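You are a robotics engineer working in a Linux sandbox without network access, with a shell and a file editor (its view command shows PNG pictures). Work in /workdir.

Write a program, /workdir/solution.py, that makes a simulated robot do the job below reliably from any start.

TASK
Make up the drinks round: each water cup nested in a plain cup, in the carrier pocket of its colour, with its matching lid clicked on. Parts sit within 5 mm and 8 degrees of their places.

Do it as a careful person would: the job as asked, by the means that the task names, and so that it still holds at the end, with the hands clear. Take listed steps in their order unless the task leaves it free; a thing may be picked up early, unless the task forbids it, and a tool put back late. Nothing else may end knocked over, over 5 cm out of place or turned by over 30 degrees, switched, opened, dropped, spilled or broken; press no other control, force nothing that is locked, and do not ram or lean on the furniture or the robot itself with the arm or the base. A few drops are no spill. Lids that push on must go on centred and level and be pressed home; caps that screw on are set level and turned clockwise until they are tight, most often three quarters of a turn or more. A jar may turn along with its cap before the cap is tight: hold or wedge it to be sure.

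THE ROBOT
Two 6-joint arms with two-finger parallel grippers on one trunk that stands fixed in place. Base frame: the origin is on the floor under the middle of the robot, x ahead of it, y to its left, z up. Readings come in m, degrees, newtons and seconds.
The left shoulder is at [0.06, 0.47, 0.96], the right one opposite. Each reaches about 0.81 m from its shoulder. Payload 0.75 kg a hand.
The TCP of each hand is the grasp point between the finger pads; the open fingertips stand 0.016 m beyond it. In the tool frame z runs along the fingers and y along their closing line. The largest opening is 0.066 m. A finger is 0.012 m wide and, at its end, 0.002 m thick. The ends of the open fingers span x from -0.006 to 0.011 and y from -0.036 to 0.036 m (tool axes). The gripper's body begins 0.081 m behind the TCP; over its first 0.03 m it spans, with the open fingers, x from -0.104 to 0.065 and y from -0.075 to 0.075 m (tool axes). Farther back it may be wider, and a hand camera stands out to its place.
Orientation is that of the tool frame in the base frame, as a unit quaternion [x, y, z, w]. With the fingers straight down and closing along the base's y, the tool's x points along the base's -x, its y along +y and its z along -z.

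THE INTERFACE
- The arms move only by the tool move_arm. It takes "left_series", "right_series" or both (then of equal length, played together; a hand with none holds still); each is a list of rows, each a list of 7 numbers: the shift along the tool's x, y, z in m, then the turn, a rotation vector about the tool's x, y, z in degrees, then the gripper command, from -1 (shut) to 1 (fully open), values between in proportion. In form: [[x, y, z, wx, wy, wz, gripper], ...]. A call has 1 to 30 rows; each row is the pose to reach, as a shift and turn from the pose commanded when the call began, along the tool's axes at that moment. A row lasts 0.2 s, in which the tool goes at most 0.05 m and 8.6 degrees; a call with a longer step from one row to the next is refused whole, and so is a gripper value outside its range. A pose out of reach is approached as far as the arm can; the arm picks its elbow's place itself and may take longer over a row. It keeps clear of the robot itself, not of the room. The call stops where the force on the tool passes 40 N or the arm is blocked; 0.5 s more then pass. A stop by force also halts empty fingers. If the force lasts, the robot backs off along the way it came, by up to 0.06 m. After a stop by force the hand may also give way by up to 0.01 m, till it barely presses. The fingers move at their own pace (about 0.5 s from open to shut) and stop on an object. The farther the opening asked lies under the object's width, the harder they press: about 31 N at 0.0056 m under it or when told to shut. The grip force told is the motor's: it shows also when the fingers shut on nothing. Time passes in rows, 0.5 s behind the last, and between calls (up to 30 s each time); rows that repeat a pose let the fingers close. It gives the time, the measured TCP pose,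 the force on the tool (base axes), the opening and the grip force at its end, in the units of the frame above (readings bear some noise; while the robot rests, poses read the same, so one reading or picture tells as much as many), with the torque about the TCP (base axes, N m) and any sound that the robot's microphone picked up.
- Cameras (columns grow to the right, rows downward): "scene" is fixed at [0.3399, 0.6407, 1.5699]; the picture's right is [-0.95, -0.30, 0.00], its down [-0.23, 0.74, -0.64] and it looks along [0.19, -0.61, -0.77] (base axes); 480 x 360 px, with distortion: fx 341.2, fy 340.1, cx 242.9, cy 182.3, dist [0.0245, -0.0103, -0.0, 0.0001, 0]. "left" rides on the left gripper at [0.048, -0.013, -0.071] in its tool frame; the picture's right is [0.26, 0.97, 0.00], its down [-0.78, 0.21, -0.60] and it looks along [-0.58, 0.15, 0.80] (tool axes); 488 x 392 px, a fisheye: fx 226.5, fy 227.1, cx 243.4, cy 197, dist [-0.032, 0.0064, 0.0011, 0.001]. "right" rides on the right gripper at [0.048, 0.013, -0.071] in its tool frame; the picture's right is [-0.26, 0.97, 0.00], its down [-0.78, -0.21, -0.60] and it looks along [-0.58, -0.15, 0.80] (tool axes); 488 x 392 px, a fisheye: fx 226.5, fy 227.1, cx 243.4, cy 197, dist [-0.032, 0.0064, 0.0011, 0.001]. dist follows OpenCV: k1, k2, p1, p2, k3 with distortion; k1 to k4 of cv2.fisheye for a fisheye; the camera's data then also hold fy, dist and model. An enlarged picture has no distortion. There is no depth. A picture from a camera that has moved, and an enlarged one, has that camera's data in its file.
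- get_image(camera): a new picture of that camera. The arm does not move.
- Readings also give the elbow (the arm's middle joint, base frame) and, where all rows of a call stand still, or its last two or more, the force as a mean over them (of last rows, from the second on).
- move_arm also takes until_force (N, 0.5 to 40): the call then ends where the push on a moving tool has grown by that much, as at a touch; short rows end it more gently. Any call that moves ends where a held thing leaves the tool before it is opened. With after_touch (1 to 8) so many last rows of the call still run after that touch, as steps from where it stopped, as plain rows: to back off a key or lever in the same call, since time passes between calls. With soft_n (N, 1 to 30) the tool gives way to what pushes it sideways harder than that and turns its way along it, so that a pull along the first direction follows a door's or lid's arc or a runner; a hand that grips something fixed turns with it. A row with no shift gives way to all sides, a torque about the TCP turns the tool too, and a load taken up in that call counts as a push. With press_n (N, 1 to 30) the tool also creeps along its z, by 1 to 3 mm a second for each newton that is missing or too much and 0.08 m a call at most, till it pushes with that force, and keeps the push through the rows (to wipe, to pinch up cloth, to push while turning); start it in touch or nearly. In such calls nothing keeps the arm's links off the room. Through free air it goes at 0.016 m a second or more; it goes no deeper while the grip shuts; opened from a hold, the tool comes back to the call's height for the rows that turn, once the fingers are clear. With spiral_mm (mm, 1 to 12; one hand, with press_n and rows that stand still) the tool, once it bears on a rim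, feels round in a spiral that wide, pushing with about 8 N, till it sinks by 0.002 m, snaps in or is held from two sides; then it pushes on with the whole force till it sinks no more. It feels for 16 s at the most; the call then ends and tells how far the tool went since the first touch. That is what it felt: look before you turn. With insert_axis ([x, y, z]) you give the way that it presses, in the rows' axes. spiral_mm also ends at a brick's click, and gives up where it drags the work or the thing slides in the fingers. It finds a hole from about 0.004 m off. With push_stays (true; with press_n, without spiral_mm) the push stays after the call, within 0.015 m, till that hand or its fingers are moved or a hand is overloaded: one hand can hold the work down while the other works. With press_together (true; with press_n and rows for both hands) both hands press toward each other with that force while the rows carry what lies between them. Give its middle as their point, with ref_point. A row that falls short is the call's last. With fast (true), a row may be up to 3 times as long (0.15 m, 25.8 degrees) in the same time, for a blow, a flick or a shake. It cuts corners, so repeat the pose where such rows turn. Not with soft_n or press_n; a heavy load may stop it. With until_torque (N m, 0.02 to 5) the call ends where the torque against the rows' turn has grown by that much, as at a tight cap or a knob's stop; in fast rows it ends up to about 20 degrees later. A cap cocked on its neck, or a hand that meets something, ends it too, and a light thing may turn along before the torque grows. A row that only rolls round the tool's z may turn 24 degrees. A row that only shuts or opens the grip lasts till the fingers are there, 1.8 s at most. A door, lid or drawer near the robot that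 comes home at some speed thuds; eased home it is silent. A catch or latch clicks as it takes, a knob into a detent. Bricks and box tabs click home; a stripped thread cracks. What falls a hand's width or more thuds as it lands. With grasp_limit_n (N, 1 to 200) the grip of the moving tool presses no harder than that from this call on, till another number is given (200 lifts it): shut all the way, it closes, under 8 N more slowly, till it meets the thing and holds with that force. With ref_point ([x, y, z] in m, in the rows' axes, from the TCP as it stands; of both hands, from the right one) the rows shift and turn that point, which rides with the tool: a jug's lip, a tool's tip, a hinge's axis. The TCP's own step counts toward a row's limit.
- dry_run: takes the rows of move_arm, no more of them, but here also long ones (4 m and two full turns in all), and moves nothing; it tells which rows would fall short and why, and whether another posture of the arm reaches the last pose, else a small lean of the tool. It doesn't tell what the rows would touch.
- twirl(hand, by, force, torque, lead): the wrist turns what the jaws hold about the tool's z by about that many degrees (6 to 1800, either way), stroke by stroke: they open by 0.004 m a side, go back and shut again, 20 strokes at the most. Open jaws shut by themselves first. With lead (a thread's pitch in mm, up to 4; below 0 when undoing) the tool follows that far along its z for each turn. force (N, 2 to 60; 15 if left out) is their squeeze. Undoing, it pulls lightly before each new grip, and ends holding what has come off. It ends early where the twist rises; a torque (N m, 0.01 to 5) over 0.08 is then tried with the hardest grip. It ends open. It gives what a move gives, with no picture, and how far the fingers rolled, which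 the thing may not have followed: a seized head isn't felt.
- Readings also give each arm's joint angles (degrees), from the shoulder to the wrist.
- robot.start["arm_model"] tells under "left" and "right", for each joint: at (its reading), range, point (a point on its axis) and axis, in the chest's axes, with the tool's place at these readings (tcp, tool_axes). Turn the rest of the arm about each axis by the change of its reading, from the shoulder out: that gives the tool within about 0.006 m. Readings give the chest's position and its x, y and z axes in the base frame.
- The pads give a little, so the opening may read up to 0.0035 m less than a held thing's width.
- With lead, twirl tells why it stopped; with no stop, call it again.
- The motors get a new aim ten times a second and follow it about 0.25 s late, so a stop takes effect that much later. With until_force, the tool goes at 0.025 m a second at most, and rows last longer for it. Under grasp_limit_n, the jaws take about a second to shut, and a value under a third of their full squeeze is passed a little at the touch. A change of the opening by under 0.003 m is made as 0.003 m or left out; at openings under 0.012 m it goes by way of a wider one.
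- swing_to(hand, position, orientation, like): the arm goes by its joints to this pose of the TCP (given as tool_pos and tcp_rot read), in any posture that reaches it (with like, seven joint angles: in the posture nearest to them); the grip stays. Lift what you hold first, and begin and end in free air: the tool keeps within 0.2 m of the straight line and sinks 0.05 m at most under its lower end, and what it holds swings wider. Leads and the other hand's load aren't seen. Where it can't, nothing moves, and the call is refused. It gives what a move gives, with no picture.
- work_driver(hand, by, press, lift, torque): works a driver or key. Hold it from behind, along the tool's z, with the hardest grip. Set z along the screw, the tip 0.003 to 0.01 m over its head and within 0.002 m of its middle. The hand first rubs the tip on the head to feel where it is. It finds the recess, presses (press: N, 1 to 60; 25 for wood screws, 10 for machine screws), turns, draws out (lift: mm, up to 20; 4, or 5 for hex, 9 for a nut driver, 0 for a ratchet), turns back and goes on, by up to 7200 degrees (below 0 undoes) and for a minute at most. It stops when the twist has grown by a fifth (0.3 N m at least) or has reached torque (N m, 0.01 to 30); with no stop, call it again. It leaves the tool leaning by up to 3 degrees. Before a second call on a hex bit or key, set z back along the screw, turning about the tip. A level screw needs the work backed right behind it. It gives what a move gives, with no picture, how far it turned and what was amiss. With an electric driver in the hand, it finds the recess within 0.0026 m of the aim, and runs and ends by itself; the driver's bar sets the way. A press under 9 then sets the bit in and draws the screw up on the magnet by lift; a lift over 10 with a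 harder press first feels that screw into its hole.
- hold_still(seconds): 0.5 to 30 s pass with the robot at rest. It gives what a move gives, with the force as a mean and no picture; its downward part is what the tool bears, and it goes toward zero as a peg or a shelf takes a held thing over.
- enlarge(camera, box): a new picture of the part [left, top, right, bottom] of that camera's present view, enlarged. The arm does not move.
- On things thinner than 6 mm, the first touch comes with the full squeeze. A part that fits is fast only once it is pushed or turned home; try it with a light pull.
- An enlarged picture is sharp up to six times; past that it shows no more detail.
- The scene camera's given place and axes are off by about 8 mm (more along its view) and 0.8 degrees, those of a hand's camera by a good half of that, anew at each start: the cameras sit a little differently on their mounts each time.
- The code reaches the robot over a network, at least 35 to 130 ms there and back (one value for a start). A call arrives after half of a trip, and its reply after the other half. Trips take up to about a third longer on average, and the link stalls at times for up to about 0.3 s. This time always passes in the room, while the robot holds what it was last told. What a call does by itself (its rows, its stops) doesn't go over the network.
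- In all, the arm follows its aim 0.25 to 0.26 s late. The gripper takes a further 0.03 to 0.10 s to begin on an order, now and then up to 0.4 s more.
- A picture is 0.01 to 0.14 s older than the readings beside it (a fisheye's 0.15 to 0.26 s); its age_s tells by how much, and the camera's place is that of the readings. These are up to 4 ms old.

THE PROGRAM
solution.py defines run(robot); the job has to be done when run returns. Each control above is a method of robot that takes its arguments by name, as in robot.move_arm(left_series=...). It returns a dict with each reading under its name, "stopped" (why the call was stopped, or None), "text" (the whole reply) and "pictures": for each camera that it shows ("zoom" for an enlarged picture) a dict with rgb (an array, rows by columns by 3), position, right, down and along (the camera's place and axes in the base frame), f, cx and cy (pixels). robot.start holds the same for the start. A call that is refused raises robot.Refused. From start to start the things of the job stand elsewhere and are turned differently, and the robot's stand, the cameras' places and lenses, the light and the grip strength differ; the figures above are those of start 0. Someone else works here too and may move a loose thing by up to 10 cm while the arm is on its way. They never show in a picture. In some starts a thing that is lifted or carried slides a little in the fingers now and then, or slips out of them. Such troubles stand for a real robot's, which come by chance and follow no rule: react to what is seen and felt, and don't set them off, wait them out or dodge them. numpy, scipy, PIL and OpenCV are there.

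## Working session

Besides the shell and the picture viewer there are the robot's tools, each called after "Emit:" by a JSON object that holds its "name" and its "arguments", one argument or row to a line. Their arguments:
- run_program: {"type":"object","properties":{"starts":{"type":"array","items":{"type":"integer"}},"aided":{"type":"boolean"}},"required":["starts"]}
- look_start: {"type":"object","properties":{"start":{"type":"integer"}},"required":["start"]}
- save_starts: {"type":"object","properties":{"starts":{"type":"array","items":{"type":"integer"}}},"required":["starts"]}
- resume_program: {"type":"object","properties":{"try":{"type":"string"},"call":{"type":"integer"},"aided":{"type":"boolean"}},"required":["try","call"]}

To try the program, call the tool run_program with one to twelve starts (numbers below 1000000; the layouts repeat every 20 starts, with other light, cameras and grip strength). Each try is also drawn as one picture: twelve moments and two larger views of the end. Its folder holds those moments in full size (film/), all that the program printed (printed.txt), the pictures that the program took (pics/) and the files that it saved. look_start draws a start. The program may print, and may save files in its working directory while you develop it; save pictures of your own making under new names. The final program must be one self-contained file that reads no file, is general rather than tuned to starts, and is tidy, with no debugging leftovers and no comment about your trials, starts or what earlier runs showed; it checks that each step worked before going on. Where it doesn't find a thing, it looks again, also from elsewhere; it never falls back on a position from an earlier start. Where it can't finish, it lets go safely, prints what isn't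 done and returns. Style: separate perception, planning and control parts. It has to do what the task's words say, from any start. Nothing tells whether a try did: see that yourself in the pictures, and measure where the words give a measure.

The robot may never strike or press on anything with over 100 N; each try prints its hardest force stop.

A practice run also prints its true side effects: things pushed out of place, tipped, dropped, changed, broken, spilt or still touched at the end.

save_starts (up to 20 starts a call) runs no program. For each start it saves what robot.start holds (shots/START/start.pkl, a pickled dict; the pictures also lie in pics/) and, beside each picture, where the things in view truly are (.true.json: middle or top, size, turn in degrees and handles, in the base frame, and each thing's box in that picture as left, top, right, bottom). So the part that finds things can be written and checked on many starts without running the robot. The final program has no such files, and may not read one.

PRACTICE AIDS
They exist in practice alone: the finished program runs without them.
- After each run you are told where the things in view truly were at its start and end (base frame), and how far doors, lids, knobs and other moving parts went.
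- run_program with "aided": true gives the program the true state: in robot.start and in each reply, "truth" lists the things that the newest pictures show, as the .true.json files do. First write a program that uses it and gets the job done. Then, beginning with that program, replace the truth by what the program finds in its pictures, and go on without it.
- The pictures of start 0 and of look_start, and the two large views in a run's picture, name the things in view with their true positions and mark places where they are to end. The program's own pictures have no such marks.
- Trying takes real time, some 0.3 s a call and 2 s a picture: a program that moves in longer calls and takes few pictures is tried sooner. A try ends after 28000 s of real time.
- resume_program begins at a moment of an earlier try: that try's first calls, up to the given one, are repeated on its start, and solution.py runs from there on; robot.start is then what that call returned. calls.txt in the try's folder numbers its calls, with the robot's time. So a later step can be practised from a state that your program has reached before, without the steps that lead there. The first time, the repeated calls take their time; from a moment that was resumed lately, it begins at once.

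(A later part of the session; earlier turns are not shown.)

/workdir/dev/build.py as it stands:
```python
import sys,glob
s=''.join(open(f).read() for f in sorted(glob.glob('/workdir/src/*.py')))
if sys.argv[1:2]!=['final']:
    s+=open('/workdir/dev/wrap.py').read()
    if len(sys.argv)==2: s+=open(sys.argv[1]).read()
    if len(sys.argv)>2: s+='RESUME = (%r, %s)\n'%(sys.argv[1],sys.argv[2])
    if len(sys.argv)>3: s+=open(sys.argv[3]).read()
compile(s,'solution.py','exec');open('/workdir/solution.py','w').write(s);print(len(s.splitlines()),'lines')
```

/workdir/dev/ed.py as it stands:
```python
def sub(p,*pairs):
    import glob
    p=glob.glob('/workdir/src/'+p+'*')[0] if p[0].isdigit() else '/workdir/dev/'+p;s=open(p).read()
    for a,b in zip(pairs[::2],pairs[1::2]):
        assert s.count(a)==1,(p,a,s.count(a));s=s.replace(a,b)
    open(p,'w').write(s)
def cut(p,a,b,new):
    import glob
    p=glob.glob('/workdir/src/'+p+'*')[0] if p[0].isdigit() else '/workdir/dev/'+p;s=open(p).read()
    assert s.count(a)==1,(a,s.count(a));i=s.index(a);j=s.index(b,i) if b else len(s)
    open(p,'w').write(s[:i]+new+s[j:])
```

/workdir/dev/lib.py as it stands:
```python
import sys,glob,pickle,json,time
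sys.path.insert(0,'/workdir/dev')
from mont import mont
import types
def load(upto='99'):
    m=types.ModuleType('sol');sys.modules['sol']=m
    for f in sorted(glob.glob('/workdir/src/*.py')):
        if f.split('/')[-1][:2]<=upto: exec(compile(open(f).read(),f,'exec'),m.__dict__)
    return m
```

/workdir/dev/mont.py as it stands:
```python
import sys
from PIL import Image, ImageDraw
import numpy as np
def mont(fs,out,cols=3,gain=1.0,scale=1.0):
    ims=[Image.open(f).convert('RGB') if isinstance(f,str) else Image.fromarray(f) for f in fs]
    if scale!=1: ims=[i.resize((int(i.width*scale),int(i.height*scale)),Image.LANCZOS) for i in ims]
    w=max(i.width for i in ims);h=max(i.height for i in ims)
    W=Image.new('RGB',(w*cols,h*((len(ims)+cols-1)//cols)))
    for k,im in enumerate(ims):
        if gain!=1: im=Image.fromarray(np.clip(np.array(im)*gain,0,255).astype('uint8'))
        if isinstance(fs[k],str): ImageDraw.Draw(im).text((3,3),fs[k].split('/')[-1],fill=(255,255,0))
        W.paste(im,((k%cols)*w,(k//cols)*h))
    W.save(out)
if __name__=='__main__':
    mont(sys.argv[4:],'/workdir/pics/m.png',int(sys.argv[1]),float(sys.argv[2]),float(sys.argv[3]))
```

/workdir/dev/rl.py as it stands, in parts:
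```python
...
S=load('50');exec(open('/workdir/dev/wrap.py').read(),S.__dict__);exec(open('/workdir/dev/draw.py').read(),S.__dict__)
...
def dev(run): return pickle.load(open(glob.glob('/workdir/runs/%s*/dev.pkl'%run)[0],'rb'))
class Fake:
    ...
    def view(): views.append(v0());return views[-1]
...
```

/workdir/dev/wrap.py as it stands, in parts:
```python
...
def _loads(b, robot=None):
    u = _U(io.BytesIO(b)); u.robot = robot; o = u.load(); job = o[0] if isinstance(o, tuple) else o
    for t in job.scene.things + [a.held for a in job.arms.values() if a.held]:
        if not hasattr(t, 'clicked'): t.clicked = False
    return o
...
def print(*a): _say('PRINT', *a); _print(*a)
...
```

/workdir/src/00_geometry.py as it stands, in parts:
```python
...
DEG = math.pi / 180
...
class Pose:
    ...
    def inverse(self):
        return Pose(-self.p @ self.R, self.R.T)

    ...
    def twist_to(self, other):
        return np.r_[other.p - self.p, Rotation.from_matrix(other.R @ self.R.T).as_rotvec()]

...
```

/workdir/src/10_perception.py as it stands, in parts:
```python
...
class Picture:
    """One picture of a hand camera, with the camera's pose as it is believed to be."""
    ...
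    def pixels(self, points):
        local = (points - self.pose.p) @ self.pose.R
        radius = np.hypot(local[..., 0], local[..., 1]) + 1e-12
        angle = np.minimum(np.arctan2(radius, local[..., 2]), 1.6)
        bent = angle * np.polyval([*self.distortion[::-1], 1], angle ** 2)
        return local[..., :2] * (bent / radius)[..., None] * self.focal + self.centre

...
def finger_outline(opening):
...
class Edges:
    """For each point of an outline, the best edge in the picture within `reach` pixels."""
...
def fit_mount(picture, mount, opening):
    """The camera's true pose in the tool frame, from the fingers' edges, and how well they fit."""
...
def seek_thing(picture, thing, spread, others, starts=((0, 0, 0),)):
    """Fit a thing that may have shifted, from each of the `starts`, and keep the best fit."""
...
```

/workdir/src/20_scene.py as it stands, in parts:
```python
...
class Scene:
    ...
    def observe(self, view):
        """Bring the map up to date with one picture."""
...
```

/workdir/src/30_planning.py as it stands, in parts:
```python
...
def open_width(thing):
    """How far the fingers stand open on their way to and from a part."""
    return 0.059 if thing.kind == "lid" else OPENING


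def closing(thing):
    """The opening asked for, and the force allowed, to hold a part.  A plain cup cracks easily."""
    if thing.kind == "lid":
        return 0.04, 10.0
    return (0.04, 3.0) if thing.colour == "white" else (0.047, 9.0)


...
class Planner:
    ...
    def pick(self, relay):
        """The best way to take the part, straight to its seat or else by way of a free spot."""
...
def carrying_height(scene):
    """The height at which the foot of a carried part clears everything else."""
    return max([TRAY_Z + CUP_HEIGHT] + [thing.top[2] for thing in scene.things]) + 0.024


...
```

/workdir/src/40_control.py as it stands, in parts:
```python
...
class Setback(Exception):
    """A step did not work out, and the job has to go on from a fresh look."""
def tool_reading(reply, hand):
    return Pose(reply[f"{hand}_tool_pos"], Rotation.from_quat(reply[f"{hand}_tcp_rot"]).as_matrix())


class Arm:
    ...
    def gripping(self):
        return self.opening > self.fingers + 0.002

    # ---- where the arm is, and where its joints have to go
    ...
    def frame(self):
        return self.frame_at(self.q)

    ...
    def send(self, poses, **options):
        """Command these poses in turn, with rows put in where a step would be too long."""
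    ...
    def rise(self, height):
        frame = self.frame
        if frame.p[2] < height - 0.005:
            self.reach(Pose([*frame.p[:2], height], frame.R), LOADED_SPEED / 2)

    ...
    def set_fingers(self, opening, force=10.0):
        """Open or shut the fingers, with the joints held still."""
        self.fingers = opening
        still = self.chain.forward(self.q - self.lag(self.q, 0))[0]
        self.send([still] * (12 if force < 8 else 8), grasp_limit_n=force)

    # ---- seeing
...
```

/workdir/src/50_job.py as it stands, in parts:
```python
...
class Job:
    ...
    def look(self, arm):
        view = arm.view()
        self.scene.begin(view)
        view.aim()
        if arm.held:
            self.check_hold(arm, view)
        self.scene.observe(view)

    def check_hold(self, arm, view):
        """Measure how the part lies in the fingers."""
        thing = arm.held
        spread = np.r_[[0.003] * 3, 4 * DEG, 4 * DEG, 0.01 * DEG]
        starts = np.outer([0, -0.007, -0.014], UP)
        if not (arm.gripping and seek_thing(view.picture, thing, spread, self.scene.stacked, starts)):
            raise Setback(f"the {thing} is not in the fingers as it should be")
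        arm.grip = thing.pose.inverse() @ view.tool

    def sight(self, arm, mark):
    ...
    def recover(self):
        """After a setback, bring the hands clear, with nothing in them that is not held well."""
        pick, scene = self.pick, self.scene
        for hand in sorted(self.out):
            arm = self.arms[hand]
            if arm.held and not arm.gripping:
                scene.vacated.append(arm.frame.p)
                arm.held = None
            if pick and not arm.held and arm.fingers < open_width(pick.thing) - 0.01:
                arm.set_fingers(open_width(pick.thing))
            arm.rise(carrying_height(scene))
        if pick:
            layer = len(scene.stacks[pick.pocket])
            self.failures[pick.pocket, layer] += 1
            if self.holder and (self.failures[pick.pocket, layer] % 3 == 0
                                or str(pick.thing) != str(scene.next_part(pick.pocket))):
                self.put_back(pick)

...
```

```bash
cd /workdir; cat > dev/tmp.py <<'E'
from ed import *
sub('30','''    """The opening asked for, and the force allowed, to hold a part.  A plain cup cracks easily."""
    if thing.kind == "lid":
        return 0.04, 10.0
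    return (0.04, 3.0) if thing.colour == "white" else (0.047, 9.0)
''','''    """The opening asked for, and the force allowed, to hold a part.  A plain cup is so soft that
    it is held by the opening alone: a set force would dent it."""
    if thing.kind == "lid":
        return 0.04, 10.0
    return (0.055, 10.0) if thing.colour == "white" else (0.047, 9.0)
''')
sub('40','''        return self.opening > self.fingers + 0.002
''','''        return self.opening > self.fingers + 0.002 or self.reply[f"{self.hand}_finger_force"] > 0.45
''','''        self.send([still] * (12 if force < 8 else 8), grasp_limit_n=force)
''','''        try:
            self.send([still] * 8, grasp_limit_n=force)
        except Setback:
            # The robot takes a soft cup that flexes under the closing fingers for one that has left.
            if "left the tool" not in str(self.reply["stopped"]):
                raise
            self.command = still
''')
sub('50','''        if arm.held:
            self.check_hold(arm, view)
        self.scene.observe(view)
''','''        if arm.held and not self.check_hold(arm, view):
            raise Setback(f"the {arm.held} is not in the fingers as it should be")
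        self.scene.observe(view)
''','''        """Measure how the part lies in the fingers."""
''','''        """Measure how the part lies in the fingers.  Returns whether it shows there."""
''','''        if not (arm.gripping and seek_thing(view.picture, thing, spread, self.scene.stacked, starts)):
            raise Setback(f"the {thing} is not in the fingers as it should be")
        arm.grip = thing.pose.inverse() @ view.tool
''','''        if not seek_thing(view.picture, thing, spread, self.scene.stacked, starts):
            return False
        arm.grip = thing.pose.inverse() @ view.tool
        return True
''','''            if arm.held and not arm.gripping:
                scene.vacated.append(arm.frame.p)
                arm.held = None
            if pick and not arm.held and arm.fingers < open_width(pick.thing) - 0.01:
                arm.set_fingers(open_width(pick.thing))
            arm.rise(carrying_height(scene))
''','''            if pick and not arm.held and arm.fingers < open_width(pick.thing):
                arm.set_fingers(open_width(pick.thing))
            arm.rise(carrying_height(scene))
            if arm.held and not (arm.gripping or self.check_hold(arm, arm.view())):
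                scene.vacated.append(arm.frame.p)
                arm.held = None
''')
E
cd dev; python3 tmp.py; cd ..; python3 dev/build.py; grep -n "PRINT\|LOOK[0-6] " runs/016_start23/log.txt | cut -c1-200 | head -20; grep -n -B6 -A3 "PRINT" runs/016_start33/log.txt | cut -c1-330 | head -60; cat dev/rl.py
```

```text
1928 lines
4:  #5 LOOK0 l t8 [-7.4  5.2 -8.3] [ 1.4  2.7 -0.9]  C:96 pc:100 pc:100 pc:94 rl:100 yl:89 MISSING 7
7:  #8 LOOK1 r t17 [0. 0. 0.] [0. 0. 0.]  C:96 pc:100 pc:100 pc:94 rl:100 yl:89 MISSING 7
8:PRINT Setback: the right fingers do not show clearly
11:  #10 LOOK2 r t18 [0. 0. 0.] [0. 0. 0.]  C:96 pc:100 pc:100 pc:94 rl:100 yl:89 MISSING 7
12:PRINT Setback: the right fingers do not show clearly
15:  #12 LOOK3 r t20 [0. 0. 0.] [0. 0. 0.]  C:96 pc:100 pc:100 pc:94 rl:100 yl:89 MISSING 7
16:PRINT Setback: the right fingers do not show clearly
19:  #14 LOOK4 r t22 [0. 0. 0.] [0. 0. 0.]  C:96 pc:100 pc:100 pc:94 rl:100 yl:89 MISSING 7
20:PRINT Setback: the right fingers do not show clearly
23:  #16 LOOK5 r t23 [-2.   1.7 -3.5] [ 0.3  1.3 -2.2]  C:100 pc:83 yl:94 bl:100 MISSING 6
25:  #18 LOOK6 r t28 [-0.1  0.9 -1.2] [ 0.1  0.2 -0.5]  rl:100 ywc:100 Nwc:100 Nwc:100 gwc:100 gl:100 MISSING 3
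431:PRINT The round is made up.
259-   #193 l move n11 err [1.3 0.  1.9] [ 0.1 -0.4 -0.3] want [5.25, -21.4, -2.23, 29.03, -25.18, -14.22] miss [-0.09, -0.17, -0.08, 1.05, 0.14, -1.44] F [-1.5, -1.5, -8.6]
260-  #194 LOOK67 l t360 [-0.4  0.1  0.6] [ 0.1 -0.   0. ] HELD 1.00 sq0.002 [0.4 1.2 0.5] [-0.  -0.1  0. ] gl:99 yl:99 rl:100 bwc:88 rwc:85 
261-STEP at call 194
262- DELIVER blue lid
263-   #195 ODD {'left hand out of reach, approached as far as the arm can': 'row 23 (row 23: joint 4 at its end (1 is at the shoulder); short by 0.005 m and 8.0 degrees)'}
264-   #195 l move n39 err [-150.9  -29.    21.7] [ -0.2  -8.1 -26.3] want [3.83, 53.82, -88.87, -200.77, 59.73, 218.2] miss [-2.88, -36.04, 63.27, 199.86, -60.17, -214.93] F [5.5, -6.4, -2.0]
265:PRINT Setback: the left arm was stopped: left hand out of reach, approached as far as the arm can
266-STEP at call 195
267- DELIVER blue lid
268-   #197 ODD {'left hand out of reach, approached as far as the arm can': 'row 22 (row 22: joint 4 at its end (1 is at the shoulder); short by 0.013 m and 8.0 degrees)'}
269-   #197 l move n38 err [-64.9 -52.   44.2] [  0.4 -16.4 -26.8] want [2.84, 35.88, -63.28, -199.75, 60.29, 214.76] miss [-1.08, -26.44, 47.29, 200.93, -58.58, -214.0] F [4.9, -9.3, -2.0]
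270:PRINT Setback: the left arm was stopped: left hand out of reach, approached as far as the arm can
271-STEP at call 197
272- DELIVER blue lid
273-   #199 ODD {'left hand out of reach, approached as far as the arm can': "row 20 (row 20: the arm can't take that pose from this posture; short by 0.003 m and 2.0 degrees)"}
274-   #199 l move n38 err [-17.1 -67.3  50.8] [  0.7 -20.9 -25.9] want [1.07, 26.15, -47.3, -200.17, 58.6, 213.24] miss [0.59, -19.92, 37.31, 190.31, -57.88, -201.02] F [6.3, -12.4, -3.5]
275:PRINT Setback: the left arm was stopped: left hand out of reach, approached as far as the arm can
276-   #201 l move n23 err [-0.7 -1.  -1.3] [ 0.  -0.  -0.1] want [-9.61, -33.16, 50.52, -123.4, 20.55, 103.19] miss [0.16, 0.08, 0.26, 0.95, -0.3, -0.96] F [3.3, -6.0, -2.6]
277-   #202 l move n17 err [1.1 1.2 1.5] [ 0.1 -0.4 -0.2] want [-4.68, 21.58, 0.8, 72.95, 6.57, -88.58] miss [-0.23, -0.19, -0.04, -0.19, 0.14, -0.25] F [-3.3, 4.4, 10.7]
278-   #203 fingers 0.059 -> 0.0585 force 0.0 drift [-0.5  0.7 -0.8]
--
430-   #314 fingers 0.059 -> 0.0589 force 0.0 drift [-0.5  0.1 -1. ]
431-   #315 l move n6 err [0.9 0.3 1.8] [ 0.1 -0.1 -0.3] want [0.0, -2.82, -3.67, -0.47, 6.38, 1.33] miss [-0.0, 0.01, -0.37, -0.06, 0.26, -0.24] F [-1.1, -0.8, -6.8]
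432-  #316 LOOK102 l t606 [ 0.5 -0.2 -0.2] [-0.  -0.1  0. ]  C:94 pc:92 rl:91 yl:79 gl:100 
433- SEATED green lid [-1.2  0.8 -1.4] [-0.6  0.4  0.8] 1.0 [441.3  87.1 828.2]
434-STEP at call 316
435-   #317 l move n14 err [-2.5 -0.5  0.4] [ 0.  -0.4  0.2] want [-26.74, -62.32, 53.31, -10.27, 3.82, 67.1] miss [0.18, -0.74, 0.53, -0.09, -0.16, 0.39] F [7.1, -2.5, 0.6]
436:PRINT The round is made up.
"""replay looks: rl.py RUN i j k ...  (draws overlays after re-running each look)"""
from lib import *
import copy
S=load('50');exec(open('/workdir/dev/wrap.py').read(),S.__dict__);exec(open('/workdir/dev/draw.py').read(),S.__dict__)
globals().update({k:v for k,v in S.__dict__.items() if k[:2]!='__' and k!='print'})
def dev(run): return pickle.load(open(glob.glob('/workdir/runs/%s*/dev.pkl'%run)[0],'rb'))
class Fake:
    n=0;t=0;truth=None
    def __init__(s,L): s.pic=dict(L['pic']);s.pic['rgb']=cv2.imdecode(s.pic['rgb'],1);s.n=L['n']
    def get_image(s,camera): return {'pictures':{camera:s.pic}}
def replay(L,job=None):
    R=Fake(L);job=job or S._loads(L['state'],R);arm=job.arms[L['hand']];arm.robot=R;views=[];v0=arm.view
    def view(): views.append(v0());return views[-1]
    type(arm).view,keep=(lambda s:view()),type(arm).view
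    try: job.look(arm)
    except S.Setback as e: print('SETBACK',e)
    type(arm).view=keep
    return job,views[0]
if __name__=='__main__':
    D=dev(sys.argv[1]);ims=[]
    for i in map(int,sys.argv[2:]):
        job,v=replay(D['looks'][i]);print(i,S._LOG[-1]);ims.append(dbg_draw(v.picture,job.scene.located+v.held))
    mont(ims,'/workdir/pics/m.png',min(3,len(ims)) if len(ims)!=4 else 2,1,1 if len(ims)==1 else .8 if len(ims) in(2,4) else .6)
```

```bash
cd /workdir; cat src/20_scene.py
```

```text
class Sighting(Edges):
    """The pixels at which some points of a thing were found, as a measurement."""

    def __init__(self, picture, points, pixels):
        self.points = np.repeat(points, 2, axis=0)
        self.offsets = (pixels - picture.pixels(points)).ravel()
        self.weights = np.full(len(self.points), 30.0)
        self.slopes = picture.slopes(self.points, np.tile(np.eye(2), (len(points), 1)))


class Body:
    """Where one hand and its camera truly are, given the joint readings and their learnt errors."""

    # Standard deviations: joint offsets, shoulder place, tool offset, and play that comes and goes.
    PLAY = np.r_[[0.001] * 3, [0.2 * DEG] * 3]
    SPREAD = np.r_[np.array([0.7, 0.7, 0.7, 2.0, 1.5, 3.0]) * DEG, [0.002] * 3,
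                   [0.0015] * 3, [0.3 * DEG] * 3, PLAY]

    def __init__(self, chain, slot):
        self.chain, self.slot = chain, slot
        self.errors = np.zeros(len(self.SPREAD))
        self.mount = None  # the camera in the tool frame
        self.aligned = False  # whether its camera has been lined up with the carrier
        self.last_view = None

    def tool(self, q):
        """The true pose of the tool, and how it depends on the errors."""
        pose, jacobian, _ = self.chain.forward(q + self.errors[:6])
        by_errors = np.hstack([jacobian, np.eye(6)[:, :3], np.kron(np.eye(2), pose.R), np.eye(6)])
        return pose.moved(by_errors[:, 6:] @ self.errors[6:]), by_errors


@dataclass
class View:
    """A picture with the state of the hand that took it."""

    picture: Picture
    body: Body
    q: np.ndarray
    held: list

    @property
    def tool(self):
        return self.body.tool(self.q)[0]

    def aim(self):
        """Put the camera, and what the hand holds, where the hand is now believed to be."""
        camera = self.tool @ self.body.mount
        for thing in self.held:
            thing.pose = camera @ self.picture.pose.inverse() @ thing.pose
        self.picture.pose = camera

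    def sees_well(self, thing):
        """Whether the thing is near enough, and seen steeply enough, to be judged."""
        sight = self.picture.pose.p - thing.top
        distance = np.linalg.norm(sight)
        return distance < 0.15 or (distance < 0.41 and sight[2] > 0.5 * distance)


class Scene:
    """The map: the things' poses and both arms' errors, kept by one Kalman filter."""

    RANGE = 0.42  # farther things are too small in a picture to be trusted
    ON_TRAY = np.r_[0.01, 0.01, 0.0002, 0.1 * DEG, 0.1 * DEG, 4 * DEG]
    SOUGHT = ON_TRAY * [1, 1, 5, 5, 5, 1]
    IN_CARRIER = np.r_[0.002, 0.002, 0.003, 2 * DEG, 2 * DEG, 2 * DEG]
    WANDER = np.r_[0.0002, 0.0002, 0.00005, 0.03 * DEG, 0.03 * DEG, 0.1 * DEG]

    def __init__(self, chains):
        size = len(Body.SPREAD)
        self.bodies = {hand: Body(chains[hand], slice(i * size, (i + 1) * size))
                       for i, hand in enumerate(HANDS)}
        self.covariance = np.diag(np.tile(Body.SPREAD, 2) ** 2)
        self.things = []
        self.carrier = None
        self.carrier_lost = False
        self.stacks = [[] for _ in CORNERS]  # what sits in each pocket, from the bottom up
        self.footing = []  # places where things have stood, which are therefore on the tray
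        self.vacated = []  # places from which things have gone unexpectedly

    # ---- book-keeping

    @property
    def stacked(self):
        return [thing for stack in self.stacks for thing in stack]

    @property
    def loose(self):
        return [t for t in self.things if t is not self.carrier and t not in self.stacked]

    @property
    def located(self):
        return self.loose if self.carrier_lost else self.things

    def missing(self, held=()):
        """The names of the parts whose place is not known."""
        wanted = [str(part_of_stack(colour, layer)) for colour in COLOURS for layer in LAYERS]
        for name in map(str, [*self.things, *held]):
            if name in wanted:
                wanted.remove(name)
        if not self.carrier or self.carrier_lost or set(self.carrier.colour) != set(COLOURS):
            wanted.append("carrier")
        return wanted

    def add(self, thing, spread):
        size = len(self.covariance)
        self.covariance = np.pad(self.covariance, (0, 6))
        thing.slot = slice(size, size + 6)
        self.things.append(thing)
        self.loosen(thing, spread)

    def remove(self, thing):
        keep = np.delete(np.arange(len(self.covariance)), thing.slot)
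        self.covariance = self.covariance[np.ix_(keep, keep)]
        for later in self.things[self.things.index(thing) + 1:]:
            later.slot = slice(later.slot.start - 6, later.slot.stop - 6)
        self.things.remove(thing)
        for stack in self.stacks:
            if thing in stack:
                stack.remove(thing)

    def loosen(self, thing, spread):
        self.covariance[thing.slot, thing.slot] += np.diag(np.asarray(spread) ** 2)

    def group(self, thing):
        """The thing, and all that slides along with it."""
        return [thing] if thing in self.loose else [self.carrier] + self.stacked

    def allow_slide(self, thing, shift):
        """Allow for the thing having slid over the tray by about `shift`."""
        motions, group = np.zeros((len(self.covariance), 3)), self.group(thing)
        for member in group:
            motions[member.slot, :2] = np.eye(6)[:, :2] * shift
            swing = np.r_[np.cross(UP, member.pose.p - group[0].pose.p), UP]
            motions[member.slot, 2] = swing * shift / 0.1
        self.covariance += motions @ motions.T

    def slide(self, thing, pose):
        """Carry the thing's group over to where the thing has been seen."""
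        change = standing(pose.p, pose.yaw) @ standing(thing.pose.p, thing.pose.yaw).inverse()
        for member in self.group(thing):
            member.pose = change @ member.pose
        self.allow_slide(thing, 0.005)

    def seat(self, pocket, layer):
        """The pose in which that layer of a pocket's stack belongs."""
        if layer == 0:
            return self.carrier.pose @ Pose(POCKET_OFFSET * CORNERS[pocket] + SEAT_HEIGHTS[0] * UP)
        # The leaflet shows the sip holes toward the green and yellow side.
        front = sum(CORNERS[self.carrier.colour.index(colour)] for colour in ("green", "yellow"))
        seat = self.stacks[pocket][layer - 1].pose @ Pose(SEAT_HEIGHTS[layer] * UP)
        return seat.spun(bearing(self.carrier.pose.R @ front @ seat.R))

    def next_part(self, pocket):
        """The part that a pocket needs next, as it would sit there."""
        layer = len(self.stacks[pocket])
        return part_of_stack(self.carrier.colour[pocket], layer, self.seat(pocket, layer))

    def sits_in(self, thing, pocket, layer):
        """Whether the thing is down in that layer of the pocket, and upright."""
        x, y, z = (self.seat(pocket, 0).inverse() @ thing.pose.p)
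        return (math.hypot(x, y) < 0.007 and abs(z - sum(SEAT_HEIGHTS[1:layer + 1])) < 0.005
                and thing.pose.lean < 8 * DEG)

    # ---- the filter

    def begin(self, view):
        """Let the map and the hand's play loosen for what has passed since the last picture."""
        body, place = view.body, view.tool.p
        kept = 0.0
        if body.last_view is not None:
            kept = 0.9 * math.exp(-np.linalg.norm(place - body.last_view) / 0.15)
        play, body.last_view = slice(body.slot.stop - 6, body.slot.stop), place
        body.errors[-6:] *= kept
        self.covariance[play] *= kept
        self.covariance[:, play] *= kept
        self.covariance[play, play] += np.diag((1 - kept ** 2) * Body.PLAY ** 2)
        for thing in self.things:
            self.loosen(thing, self.WANDER)

    def _apply(self, view, step):
        for body in self.bodies.values():
            body.errors = body.errors + step[body.slot]
        for thing in self.things:
            thing.pose = thing.pose.moved(step[thing.slot])
        view.aim()

    def _update(self, view, measure, reaches):
        """Fit everything at once to what `measure(reach)` finds for each thing in the picture."""
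        prior, so_far = np.linalg.inv(self.covariance), np.zeros(len(self.covariance))
        for reach in reaches:
            tool, by_errors = view.body.tool(view.q)
            blocks, offsets, weights = [np.zeros((0, len(prior)))], [[]], [[]]
            for thing, edges in measure(reach):
                block = np.zeros((len(edges.points), len(prior)))
                block[:, thing.slot] = edges.jacobian(thing.pose.p)
                block[:, view.body.slot] = -edges.jacobian(tool.p) @ by_errors
                blocks.append(block)
                offsets.append(edges.offsets)
                weights.append(edges.weights)
            step, information = robust_step(np.vstack(blocks), np.concatenate(offsets),
                                            np.concatenate(weights), prior, so_far, reach)
            self._apply(view, step)
            so_far += step
        return so_far, information

    def align(self, view):
        """Line a hand's camera up for the first time, by the carrier."""
        seen = find_carrier(view.picture, [])
        if seen is None:
            return
        if self.carrier is None:
            self.carrier = Thing("carrier", seen.colour, standing(seen.pose.p, seen.pose.yaw))
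            self.add(self.carrier, self.ON_TRAY * [3, 3, 1, 1, 1, 2])
        corners = CARRIER_HALF * CORNERS + CARRIER_HEIGHT * UP
        pixels = view.picture.pixels(self._carrier_pose(seen) @ corners)
        self._update(view, lambda _: [
            (self.carrier, Sighting(view.picture, self.carrier.pose @ corners, pixels))], (60, 20, 4))
        view.body.aligned = True

    def _carrier_pose(self, seen):
        """The pose of a sighting of the carrier, turned so that its colours agree with the map."""
        def agreement(quarters):
            colours = seen.colour[quarters:] + seen.colour[:quarters]
            same = sum(1 if a == b else -1 for a, b in zip(colours, self.carrier.colour) if a and b)
            return same + math.cos(seen.pose.yaw + quarters * math.pi / 2 - self.carrier.pose.yaw) / 4

        return seen.pose.spun(max(range(4), key=agreement) * math.pi / 2)

    def track(self, view):
        """Refine the map by the picture.  Returns the things that it does not bear out."""
        picture, doubted = view.picture, []
        near = [t for t in self.located if np.linalg.norm(t.top - picture.pose.p) < self.RANGE]

        def measure(reach):
            for thing in near:
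                outline = visible_outline(picture, thing, self.located + view.held)
                if thing not in doubted and len(outline.rows):
                    yield thing, Edges(picture, outline, reach)

        for thing in self.things:
            thing.match = None
        while True:
            so_far, information = self._update(view, measure, (9, 7, 5, 4, 3, 3))
            failed = []
            for thing, edges in list(measure(3)):
                thing.match = edges.match(20)
                if edges.match(5) is not None and edges.match(5) < DOUBTFUL:
                    failed.append(thing)
            if not failed:
                self.covariance = np.linalg.inv(information)
                return doubted
            self._apply(view, -so_far)
            doubted += failed

    def follow_up(self, view, doubted):
        """Look near its old place for each thing in doubt, and give up those that have gone."""
        shifted = False
        covered = [thing for stack in self.stacks for thing in stack[:-1]]
        for thing in sorted(doubted, key=lambda thing: thing is not self.carrier):
            stacked = thing in self.stacked
            if (thing in covered or thing.match is None or not view.sees_well(thing)
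                    or (stacked and self.carrier in doubted)):
                continue
            before, gone = thing.pose, thing.match < REFUTED
            others = [t for t in self.located if stacked or t not in self.group(thing)] + view.held
            found = seek_thing(view.picture, thing, 2 * self.IN_CARRIER if stacked else self.SOUGHT,
                               others)
            shifted |= found
            if found and stacked:
                self.loosen(thing, self.IN_CARRIER)
            elif found:
                seen, thing.pose = thing.pose, before
                self.slide(thing, seen)
            elif gone and not thing.clicked:
                self.forget(thing)
        return shifted

    def forget(self, thing):
        """Note that the thing is no longer where the map has it."""
        self.vacated.append(thing.pose.p)
        if thing is self.carrier:
            self.carrier_lost = True
        elif thing in self.things:
            self.remove(thing)

    def discover(self, view):
        """Search the picture for parts that the map lacks.  Returns whether it found any."""
        picture, missing, count = view.picture, self.missing(view.held), len(self.located)
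        if self.carrier_lost:
            seen = find_carrier(picture, self.located + view.held)
            if seen is None:
                return False
            self.slide(self.carrier, self._carrier_pose(seen))
            self.carrier_lost = False
        candidates = []
        if any(name.endswith("cup") for name in missing):
            candidates += cup_candidates(picture, self.things + view.held)
        if any(name.endswith("lid") for name in missing):
            colours = [colour for colour in COLOURS if f"{colour} lid" in missing]
            candidates += lid_candidates(picture, self.things + view.held, colours)
        for thing in candidates:
            if (view.sees_well(thing) and self._is_free(thing)
                    and fit_thing(picture, thing, self.SOUGHT, self.things + view.held) > CERTAIN):
                thing.pose = standing(thing.pose.p)
                self.add(thing, self.ON_TRAY)
                self.footing.append(thing.pose.p[:2])
        if "carrier" not in missing:
            self._search_pockets(view)
        return len(self.located) > count

    def _search_pockets(self, view):
        """A part that is missing may have come to rest in or on its own pocket."""
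        for pocket, stack in enumerate(self.stacks):
            if len(stack) == len(LAYERS):
                continue
            thing = self.next_part(pocket)
            seat = thing.pose.p
            if (str(thing) in self.missing(view.held) and view.sees_well(thing)
                    and seek_thing(view.picture, thing, 2 * self.IN_CARRIER, self.things + view.held)
                    and thing.match > CERTAIN and thing.pose.p[2] > seat[2] - 0.004):
                self.add(thing, self.IN_CARRIER)
                if thing.kind == "cup":
                    stack.append(thing)

    def _is_free(self, thing):
        """Whether the map has room for a new thing of this kind at this place."""
        if np.abs(self.carrier.pose.inverse() @ thing.pose.p)[:2].max() < CARRIER_HALF + 0.015:
            return False
        return not any(np.linalg.norm((thing.pose.p - other.pose.p)[:2]) < 0.05
                       or (thing.kind == "lid" and str(other) == str(thing)) for other in self.loose)

    def observe(self, view):
        """Bring the map up to date with one picture."""
        if not view.body.aligned:
            self.align(view)
        if not view.body.aligned:
            return
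        shifted = self.follow_up(view, self.track(view))
        if (self.missing(view.held) and self.discover(view)) or shifted:
            self.track(view)
        for thing in self.located:
            if thing.match is not None and thing.match > CONFIRMED:
                read = read_sip_hole if thing.kind == "lid" else read_colour
                read(view.picture, thing, self.located + view.held)
        for pocket, stack in enumerate(self.stacks):
            if stack and not (stack[-1].clicked or self.sits_in(stack[-1], pocket, len(stack) - 1)):
                stack.pop()
```

```bash
cd /workdir/dev; cat lib.py draw.py; cat > m1.py <<'E'
from rl import *
import cv2
D=dev(sys.argv[1]); ims=[]
for i in map(int,sys.argv[2:]):
    L=D['looks'][i]; R=Fake(L); job=S._loads(L['state'],R); arm=job.arms[L['hand']]
    pic=Picture(R.pic); nominal=tool_reading(arm.reply,arm.hand).inverse()@pic.pose
    m,match=fit_mount(pic,nominal,arm.opening); print(i,match,arm.opening,nominal.twist_to(m)*np.r_[[1000]*3,[1/DEG]*3])
    im=cv2.resize(R.pic['rgb'],None,fx=2,fy=2,interpolation=cv2.INTER_CUBIC).copy()
    e=Edges(pic,finger_outline(arm.opening),3); px=pic.pixels(e.points)
    for p,f,o in zip(px,e.found,e.offsets): cv2.circle(im,tuple(np.rint(p*2+.5).astype(int)),1,(0,255,0) if f and abs(o)<1.2 else (255,0,0),-1)
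    ims.append(im[250:,:])
cv2.imwrite('/workdir/pics/m.png',np.vstack(ims)[...,::-1])
E
python3 m1.py 016_start23 1 5
```

```text
import sys,glob,pickle,json,time
sys.path.insert(0,'/workdir/dev')
from mont import mont
import types
def load(upto='99'):
    m=types.ModuleType('sol');sys.modules['sol']=m
    for f in sorted(glob.glob('/workdir/src/*.py')):
        if f.split('/')[-1][:2]<=upto: exec(compile(open(f).read(),f,'exec'),m.__dict__)
    return m
def dbg_draw(picture,things,sc=2):
    im=np.clip(picture.rgb*1.1,0,255);im[~picture.clear]*=.6
    im=cv2.resize(im.astype('uint8'),None,fx=sc,fy=sc,interpolation=cv2.INTER_CUBIC)
    for t in things:
        o=visible_outline(picture,t,things)
        if not len(o.rows): continue
        e=Edges(picture,o,3)
        for u,d,f in zip(picture.pixels(e.points),e.offsets,e.found):
            cv2.circle(im,tuple(np.rint((u*sc+(sc-1)/2)*16).astype(int).tolist()),18,(255,0,255) if not f else (0,255,255) if abs(d)<1.2 else (255,60,0),-1,cv2.LINE_AA,4)
        u=picture.pixels(t.top)*sc
        cv2.putText(im,'%s %s'%(t.colour[0] if isinstance(t.colour,str) else '?','-' if t.match is None else '%.2f'%t.match),(int(u[0])-25,int(u[1])),0,.55,(0,0,0),3)
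        cv2.putText(im,'%s %s'%(t.colour[0] if isinstance(t.colour,str) else '?','-' if t.match is None else '%.2f'%t.match),(int(u[0])-25,int(u[1])),0,.55,(255,255,0),1)
    return im
1 0.5214246265933336 0.066 [ 10.2   0.1 -12.1   0.    0.1  -0. ]
5 0.96875 0.066 [ 0.6 -8.4  9.5  0.3  0.  -0.1]
```

View /workdir/pics/m.png

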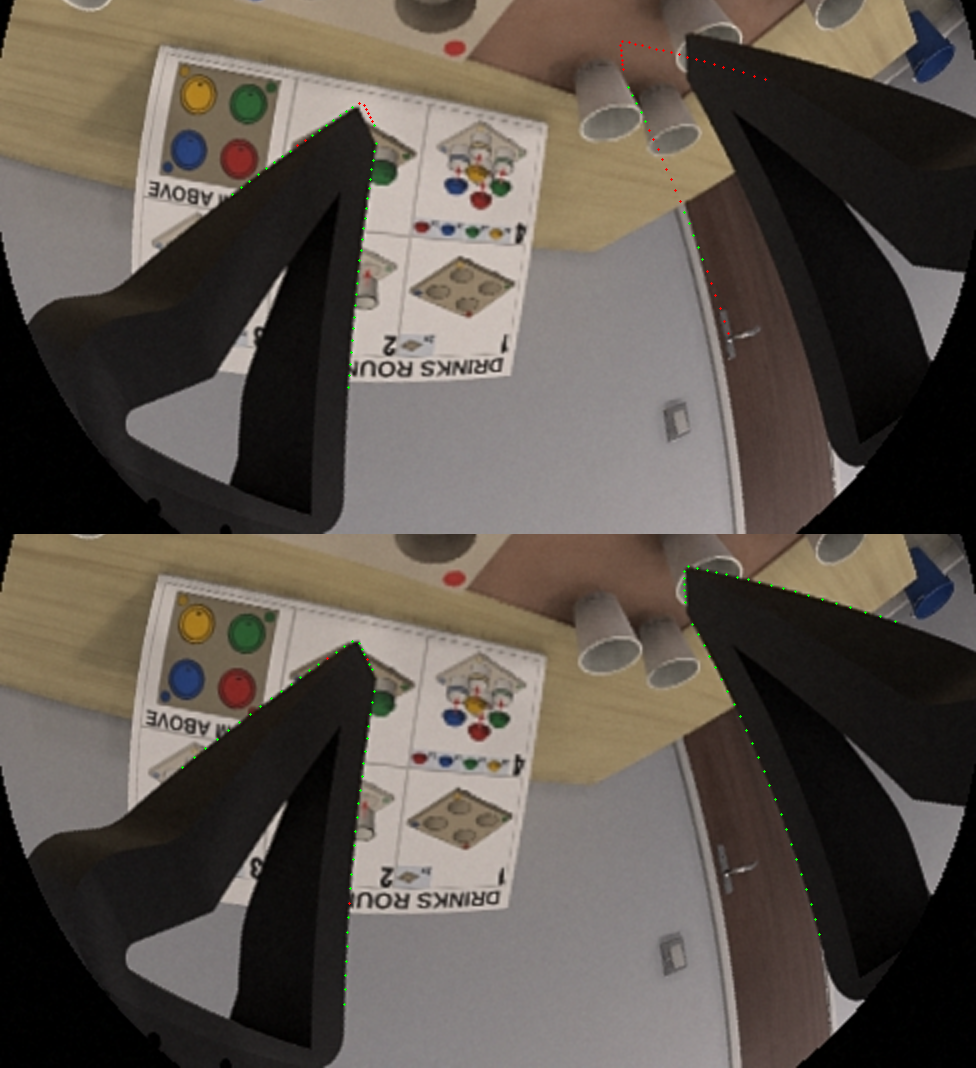

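```bash
cd /workdir; cat src/00_geometry.py | sed -n 1,226p; sed -n 250,262p runs/016_start33/log.txt | cut -c1-250;  sed -n 279,292p runs/016_start33/log.txt | cut -c1-250
```

```text
"""Make up the drinks round: plain cups into the carrier, water cups into them, lids on top.

The arms' readings are too coarse for this, so every grasp and placement is steered by the hand
cameras.  Lengths are in metres and angles in radians, in the robot's base frame.
"""
import math
from dataclasses import dataclass

import cv2
import numpy as np
from scipy.spatial import ConvexHull
from scipy.spatial.transform import Rotation

# ======================================================================================
# Geometry: poses, the parts' and the hand's dimensions, the arm's kinematics
# ======================================================================================

DEG = math.pi / 180
UP = np.array([0.0, 0.0, 1.0])
HANDS = ("left", "right")
COLOURS = ("red", "green", "blue", "yellow")

TRAY_Z = 0.755
CUP_HEIGHT, CUP_FOOT, CUP_MOUTH = 0.062, 0.0223, 0.030  # radii of the wall, low and high
RIM_RADIUS, RIM_BEAD = 0.0296, 0.0009
LID_HEIGHT, LID_RADIUS, BOSS_RADIUS, SIP_RADIUS = 0.017, 0.0326, 0.0243, 0.0175
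SKIRT_HEIGHT, FLANGE_HEIGHT, FLANGE_RADIUS = 0.0031, 0.006, 0.0307
CARRIER_HEIGHT, CARRIER_HALF = 0.032, 0.094
POCKET_OFFSET, POCKET_RADIUS, DOT_OFFSET, DOT_RADIUS = 0.046, 0.029, 0.080, 0.009
CORNERS = np.array([[1.0, 1, 0], [-1, 1, 0], [-1, -1, 0], [1, -1, 0]])
# Height of each layer's foot over what it sits in: plain cup, water cup, lid.
LAYERS, SEAT_HEIGHTS = (0, 1, 2), (0.004, 0.013, 0.058)

OPENING, PAD_GIVE = 0.066, 0.002  # a held part is that much wider than the opening reads
# Corners of a finger in the tool frame, with y counted outward from its tip.
TIP_FRONT, TIP_BACK = np.array([0.0111, 0.0, 0.0150]), np.array([0.0001, -0.0002, 0.0147])
FINGER_HEEL, FINGER_KNEE = np.array([-0.0229, 0.0061, -0.05]), np.array([0.0195, 0.0184, -0.03])
FINGER_ROOT = np.array([[0.022, 0.018, -0.03], [0.028, 0.03, -0.037], [0.028, 0.044, -0.05],
                        [0.02, 0.044, -0.075], [-0.03, 0.006, -0.075], [-0.03, 0.04, -0.075]])


def unit(v):
    return v / np.maximum(np.linalg.norm(v, axis=-1, keepdims=True), 1e-12)


def wrap(angle):
    return (angle + math.pi) % (2 * math.pi) - math.pi


def bearing(v):
    return math.atan2(v[1], v[0])


def turn(vector):
    """The rotation matrix of a rotation vector."""
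    return cv2.Rodrigues(np.array(vector, float))[0]


def turned(x, y, angle):
    return x * np.cos(angle) - y * np.sin(angle), x * np.sin(angle) + y * np.cos(angle)


def ring(count):
    angles = np.arange(count) * 2 * math.pi / count
    return np.stack([np.cos(angles), np.sin(angles), 0 * angles], 1)


def tool_axes(azimuth, tilt):
    """Fingers leaning from straight down toward `azimuth`, and closing along a level line."""
    return turn(UP * azimuth) @ turn([0, -tilt, 0]) @ np.diag([-1.0, 1.0, -1.0])


def on_finger(points, side, opening):
    return (points + [0, opening / 2, 0]) * [1, side, 1]


class Pose:
    """A place `p` and axes `R`.  Twists are a shift, then a turn about `p`, in the outer axes."""

    def __init__(self, p, R=None):
        self.p = np.array(p, float)
        self.R = np.eye(3) if R is None else R

    def __matmul__(self, other):
        if isinstance(other, Pose):
            return Pose(self @ other.p, self.R @ other.R)
        return np.asarray(other) @ self.R.T + self.p

    def inverse(self):
        return Pose(-self.p @ self.R, self.R.T)

    def shifted(self, shift):
        return Pose(self.p + shift, self.R)

    def moved(self, twist):
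        return Pose(self.p + twist[:3], turn(twist[3:]) @ self.R)

    def twist_to(self, other):
        return np.r_[other.p - self.p, Rotation.from_matrix(other.R @ self.R.T).as_rotvec()]

    def spun(self, angle):
        """The pose turned about its own z axis."""
        return Pose(self.p, self.R @ turn(UP * angle))

    @property
    def yaw(self):
        return bearing(self.R[:, 0])

    @property
    def lean(self):
        """The angle of the z axis from upright."""
        return math.acos(min(1.0, self.R[2, 2]))


def standing(place, yaw=0.0):
    """An upright pose on the tray."""
    return Pose([place[0], place[1], TRAY_Z]).spun(yaw)


class Chain:
    """Kinematics of one arm: waist, shoulder, elbow, forearm roll, wrist bend, tool roll."""

    def __init__(self, start, hand):
        model = start["arm_model"][hand]
        chest = Pose(start["chest position"], np.array(start["chest axes"]).T)
        self.used = [j for j, (low, high) in enumerate(model["range"]) if high > low]
        self.rest = np.radians(model["at"])[self.used]
        self.limits = np.radians(model["range"])[self.used]
        self.points = chest @ np.array(model["point"])[self.used]
        self.axes = unit(np.array(model["axis"])[self.used] @ chest.R.T)
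        axes = Rotation.from_matrix(chest.R @ np.array(model["tool_axes"]).T).as_matrix()
        self.tool = Pose(chest @ model["tcp"], axes)
        self.shoulder, elbow, wrist = self.points[[1, 2, 4]]
        self.upper_arm = np.linalg.norm(elbow - self.shoulder)
        self.forearm = np.linalg.norm(wrist - elbow)
        self.hand_length = np.linalg.norm(self.tool.p - wrist)
        across = self.axes[1] * np.sign(np.cross(UP, wrist - self.shoulder) @ self.axes[1])
        senses = [UP, across, across, wrist - elbow, across, self.tool.R[:, 2]]
        self.signs = np.sign((self.axes * senses).sum(1))
        self.zeros = self.rest - self.signs * self.bends(self.tool.p, self.tool.R)

    def forward(self, q):
        """The tool's pose, its Jacobian and the places of the joints."""
        link, axes, points = Pose([0, 0, 0]), [], []
        for axis, point, angle in zip(self.axes, self.points, q - self.rest):
            axes.append(link.R @ axis)
            points.append(link @ point)
            R = turn(axis * angle)
            link = link @ Pose(point - R @ point, R)
        tool, axes, points = link @ self.tool, np.array(axes), np.array(points)
        return tool, np.vstack([np.cross(axes, tool.p - points).T, axes.T]), points

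    def bends(self, places, axes):
        """For many tool poses at once, each joint's angle from the arm standing straight up,
        with the elbow on top; NaN where a pose is out of reach."""
        x, y, z = np.moveaxis(places - self.hand_length * axes[..., 2] - self.shoulder, -1, 0)
        upper, fore, waist = self.upper_arm, self.forearm, np.arctan2(y, x)
        cosine = (x * x + y * y + z * z - upper ** 2 - fore ** 2) / (2 * upper * fore)
        elbow = np.arccos(np.where(np.abs(cosine) < 1, cosine, np.nan))
        shoulder = (np.arctan2(np.hypot(x, y), z)
                    - np.arctan2(fore * np.sin(elbow), upper + fore * np.cos(elbow)))
        x, y, z = np.moveaxis(axes, (-2, -1), (0, 1))
        x, y = turned(x, y, -waist)
        z, x = turned(z, x, -shoulder - elbow)
        roll = wrap(2 * np.arctan2(y[2], x[2])) / 2
        x, y = turned(x, y, -roll)
        return np.stack([waist, shoulder, elbow, roll,
                         np.arctan2(x[2], z[2]), np.arctan2(y[0], y[1])], -1)

    def joints_for(self, bends):
        return self.zeros + self.signs * bends

    def joints_at(self, pose, near):
        """The joint angles for `pose` that lie closest to `near`."""
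        weight = np.r_[[1 / 0.0001] * 3, [1 / (0.06 * DEG)] * 3]
        q, pull = near.copy(), np.eye(6) / (0.5 * DEG)
        for _ in range(4):
            tool, jacobian, _ = self.forward(q)
            rows = np.vstack([jacobian * weight[:, None], pull])
            q += np.linalg.lstsq(rows, np.r_[tool.twist_to(pose) * weight, pull @ (near - q)],
                                 rcond=None)[0]
        return q


class Thing:
    """A cup, a lid or the carrier.  Its frame stands at the middle of its foot; a lid's x axis
    points at its sip hole.  A plain cup is "white"; the carrier has a colour for each pocket."""

    def __init__(self, kind, colour, pose):
        self.kind, self.colour, self.pose = kind, colour, pose
        self.pinch, self.squeeze = np.zeros(3), 0.0  # along which line, and by what share, it gives
        self.slot = None  # where its six numbers lie in the scene's state
        self.match = None  # the share of its outline that the newest picture confirmed
        self.clicked = False  # whether a lid was heard to go home

    def __str__(self):
        if self.kind == "cup":
            return "plain cup" if self.colour == "white" else f"{self.colour} water cup"
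        return "carrier" if self.kind == "carrier" else f"{self.colour} lid"

    @property
    def height(self):
        return {"cup": CUP_HEIGHT, "lid": LID_HEIGHT, "carrier": CARRIER_HEIGHT}[self.kind]

    @property
    def width(self):
        """The size of a part where the fingers take it."""
        return 2 * (RIM_RADIUS + RIM_BEAD if self.kind == "cup" else BOSS_RADIUS)

    @property
    def shape(self):
        return np.eye(3) - self.squeeze * np.outer(self.pinch, self.pinch)

    def local(self, points):
        return (self.pose.inverse() @ points) @ np.linalg.inv(self.shape)

    @property
    def top(self):
        return self.pose @ (UP * self.height)


def part_of_stack(colour, layer, pose=None):
    """The part that belongs in that layer of the pocket with that colour."""
    return Thing("lid" if layer == 2 else "cup", colour if layer else "white", pose)


   #186 l move n15 err [-0.   1.  -0.1] [ 0.1 -0.1  0.4] want [-4.05, 16.84, 1.3, 63.95, 4.32, -76.86] miss [-0.0, -0.02, 0.17, 1.54, -0.14, -1.29] F [0.1, -1.8, 4.6]
  #187 LOOK65 l t347 [ 1.  -0.1  0. ] [-0.3 -0.2 -0.1]  C:95 yl:94 bl:100 ywc:55 gwc:84 
  steered z0.779 [ 0.9  0.8 -0.1] [-0.1 -0.3 -8.8] q [  38.3   14.7  138.7  109.2   16.5 -131.8]
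   #188 l move n7 err [1.8 0.8 0.7] [-0.1 -0.3  0.1] want [2.1, 4.66, 0.73, 24.73, 0.37, -19.61] miss [-0.14, 0.05, -0.16, 0.22, 0.2, -0.21] F [1.7, -0.3, 4.3]
   #189 l move n3 err [ 1.1  0.5 -0.1] [0.1 0.2 0.2] want [1.35, -0.22, 0.58, 7.71, -0.96, -4.12] miss [0.1, 0.08, -0.31, 0.14, -0.43, 0.16] F [5.8, -3.0, -7.0]
   #190 l move n1 err [-0.6  0.1 -0.4] [ 0.1  0.  -0. ] want [0.3, -0.13, 0.42, 2.55, 0.21, -1.66] miss [0.04, 0.04, 0.1, 0.52, 0.06, -0.56] F [5.9, -4.1, -7.6]
  #191 LOOK66 l t354 [-0.3  0.2  0. ] [ 0.1 -0.  -0. ]  yl:99 bl:100 rwc:3 ywc:6 gwc:14 
  steered z0.755 [-0.8  0.4 -0.5] [ 0.2 -0.  -0.5] q [  42.1   19.2  140.1  145.1   15.9 -157.8]
   #192 fingers 0.040 -> 0.0502 force 7.9 drift [0.4 0.8 0.2]
   #193 l move n11 err [1.3 0.  1.9] [ 0.1 -0.4 -0.3] want [5.25, -21.4, -2.23, 29.03, -25.18, -14.22] miss [-0.09, -0.17, -0.08, 1.05, 0.14, -1.44] F [-1.5, -1.5, -8.6]
  #194 LOOK67 l t360 [-0.4  0.1  0.6] [ 0.1 -0.   0. ] HELD 1.00 sq0.002 [0.4 1.2 0.5] [-0.  -0.1  0. ] gl:99 yl:99 rl:100 bwc:88 rwc:85 
STEP at call 194
 DELIVER blue lid
   #204 l move n13 err [ 1.2 -0.6  1. ] [-0.2 -0.2 -0.1] want [-0.44, -19.89, -3.02, -62.03, 2.88, 64.37] miss [-0.02, 0.03, -0.18, 0.35, 0.22, -0.3] F [1.2, -0.5, -6.1]
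  #205 LOOK68 l t397 [ 0.1 -0.4 -0.5] [-0.1  0.  -0. ]  C:93 yl:98 rl:100 ywc:80 gwc:98 bl:100 
STEP at call 205
TAKE left blue lid [320.3 197.1 754.8] pocket 3 tilt 32 cost 3.6
   #206 l move n7 err [ 0.5  2.8 -0. ] [ 0.3 -0.1  0.4] want [-5.43, 8.6, -13.99, -13.64, 25.82, -19.65] miss [-0.26, -0.08, 0.05, -0.16, -0.33, 0.14] F [-8.7, 3.8, -0.1]
  #207 LOOK69 l t400 [ 0.4 -0.6  0.1] [-0.1  0.  -0.1]  C:96 yl:100 rl:100 rwc:88 bl:100 
   #208 l move n13 err [-1.7 -0.3 -0.1] [-0.4  0.1 -0.2] want [0.2, 12.09, 2.71, 11.18, -9.59, -15.97] miss [-0.25, 0.04, 0.13, 0.14, 0.49, -0.42] F [2.4, -0.2, 5.1]
   #209 l move n1 err [-0.6 -0.7 -0.3] [-0.2  0.2 -0.3] want [0.28, -0.12, 0.04, 0.12, -0.75, 0.56] miss [-0.03, 0.16, -0.15, -0.18, 0.4, 0.02] F [2.2, 0.0, -6.9]
  #210 LOOK70 l t406 [-0.3  0.1 -0.3] [ 0.1 -0.   0.1]  C:89 yl:85 rl:100 bl:100 
  steered z0.779 [-0.9 -0.6 -0.6] [-0.2  0.2 -0.2] q [  31.2   20.9  123.6   51.7   38.8 -114.9]
   #211 l move n5 err [-0.1 -0.1 -1. ] [-0.2  0.1  0. ] want [-0.0, 3.98, -0.01, 4.26, -2.48, -5.45] miss [-0.12, 0.25, -0.05, 0.29, 0.14, -0.31] F [-4.0, 3.6, 4.7]
  #212 LOOK71 l t408 [ 0.   0.1 -0. ] [ 0.1  0.  -0. ]  yl:88 rl:100 bl:97 
  steered z0.755 [-0. -0. -1.] [-0.2  0.1 -0.2] q [  31.    25.1  123.6   56.2   36.5 -120.6]
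   #213 fingers 0.040 -> 0.0498 force 9.0 drift [ 0.9 -0.1  0.4]
```

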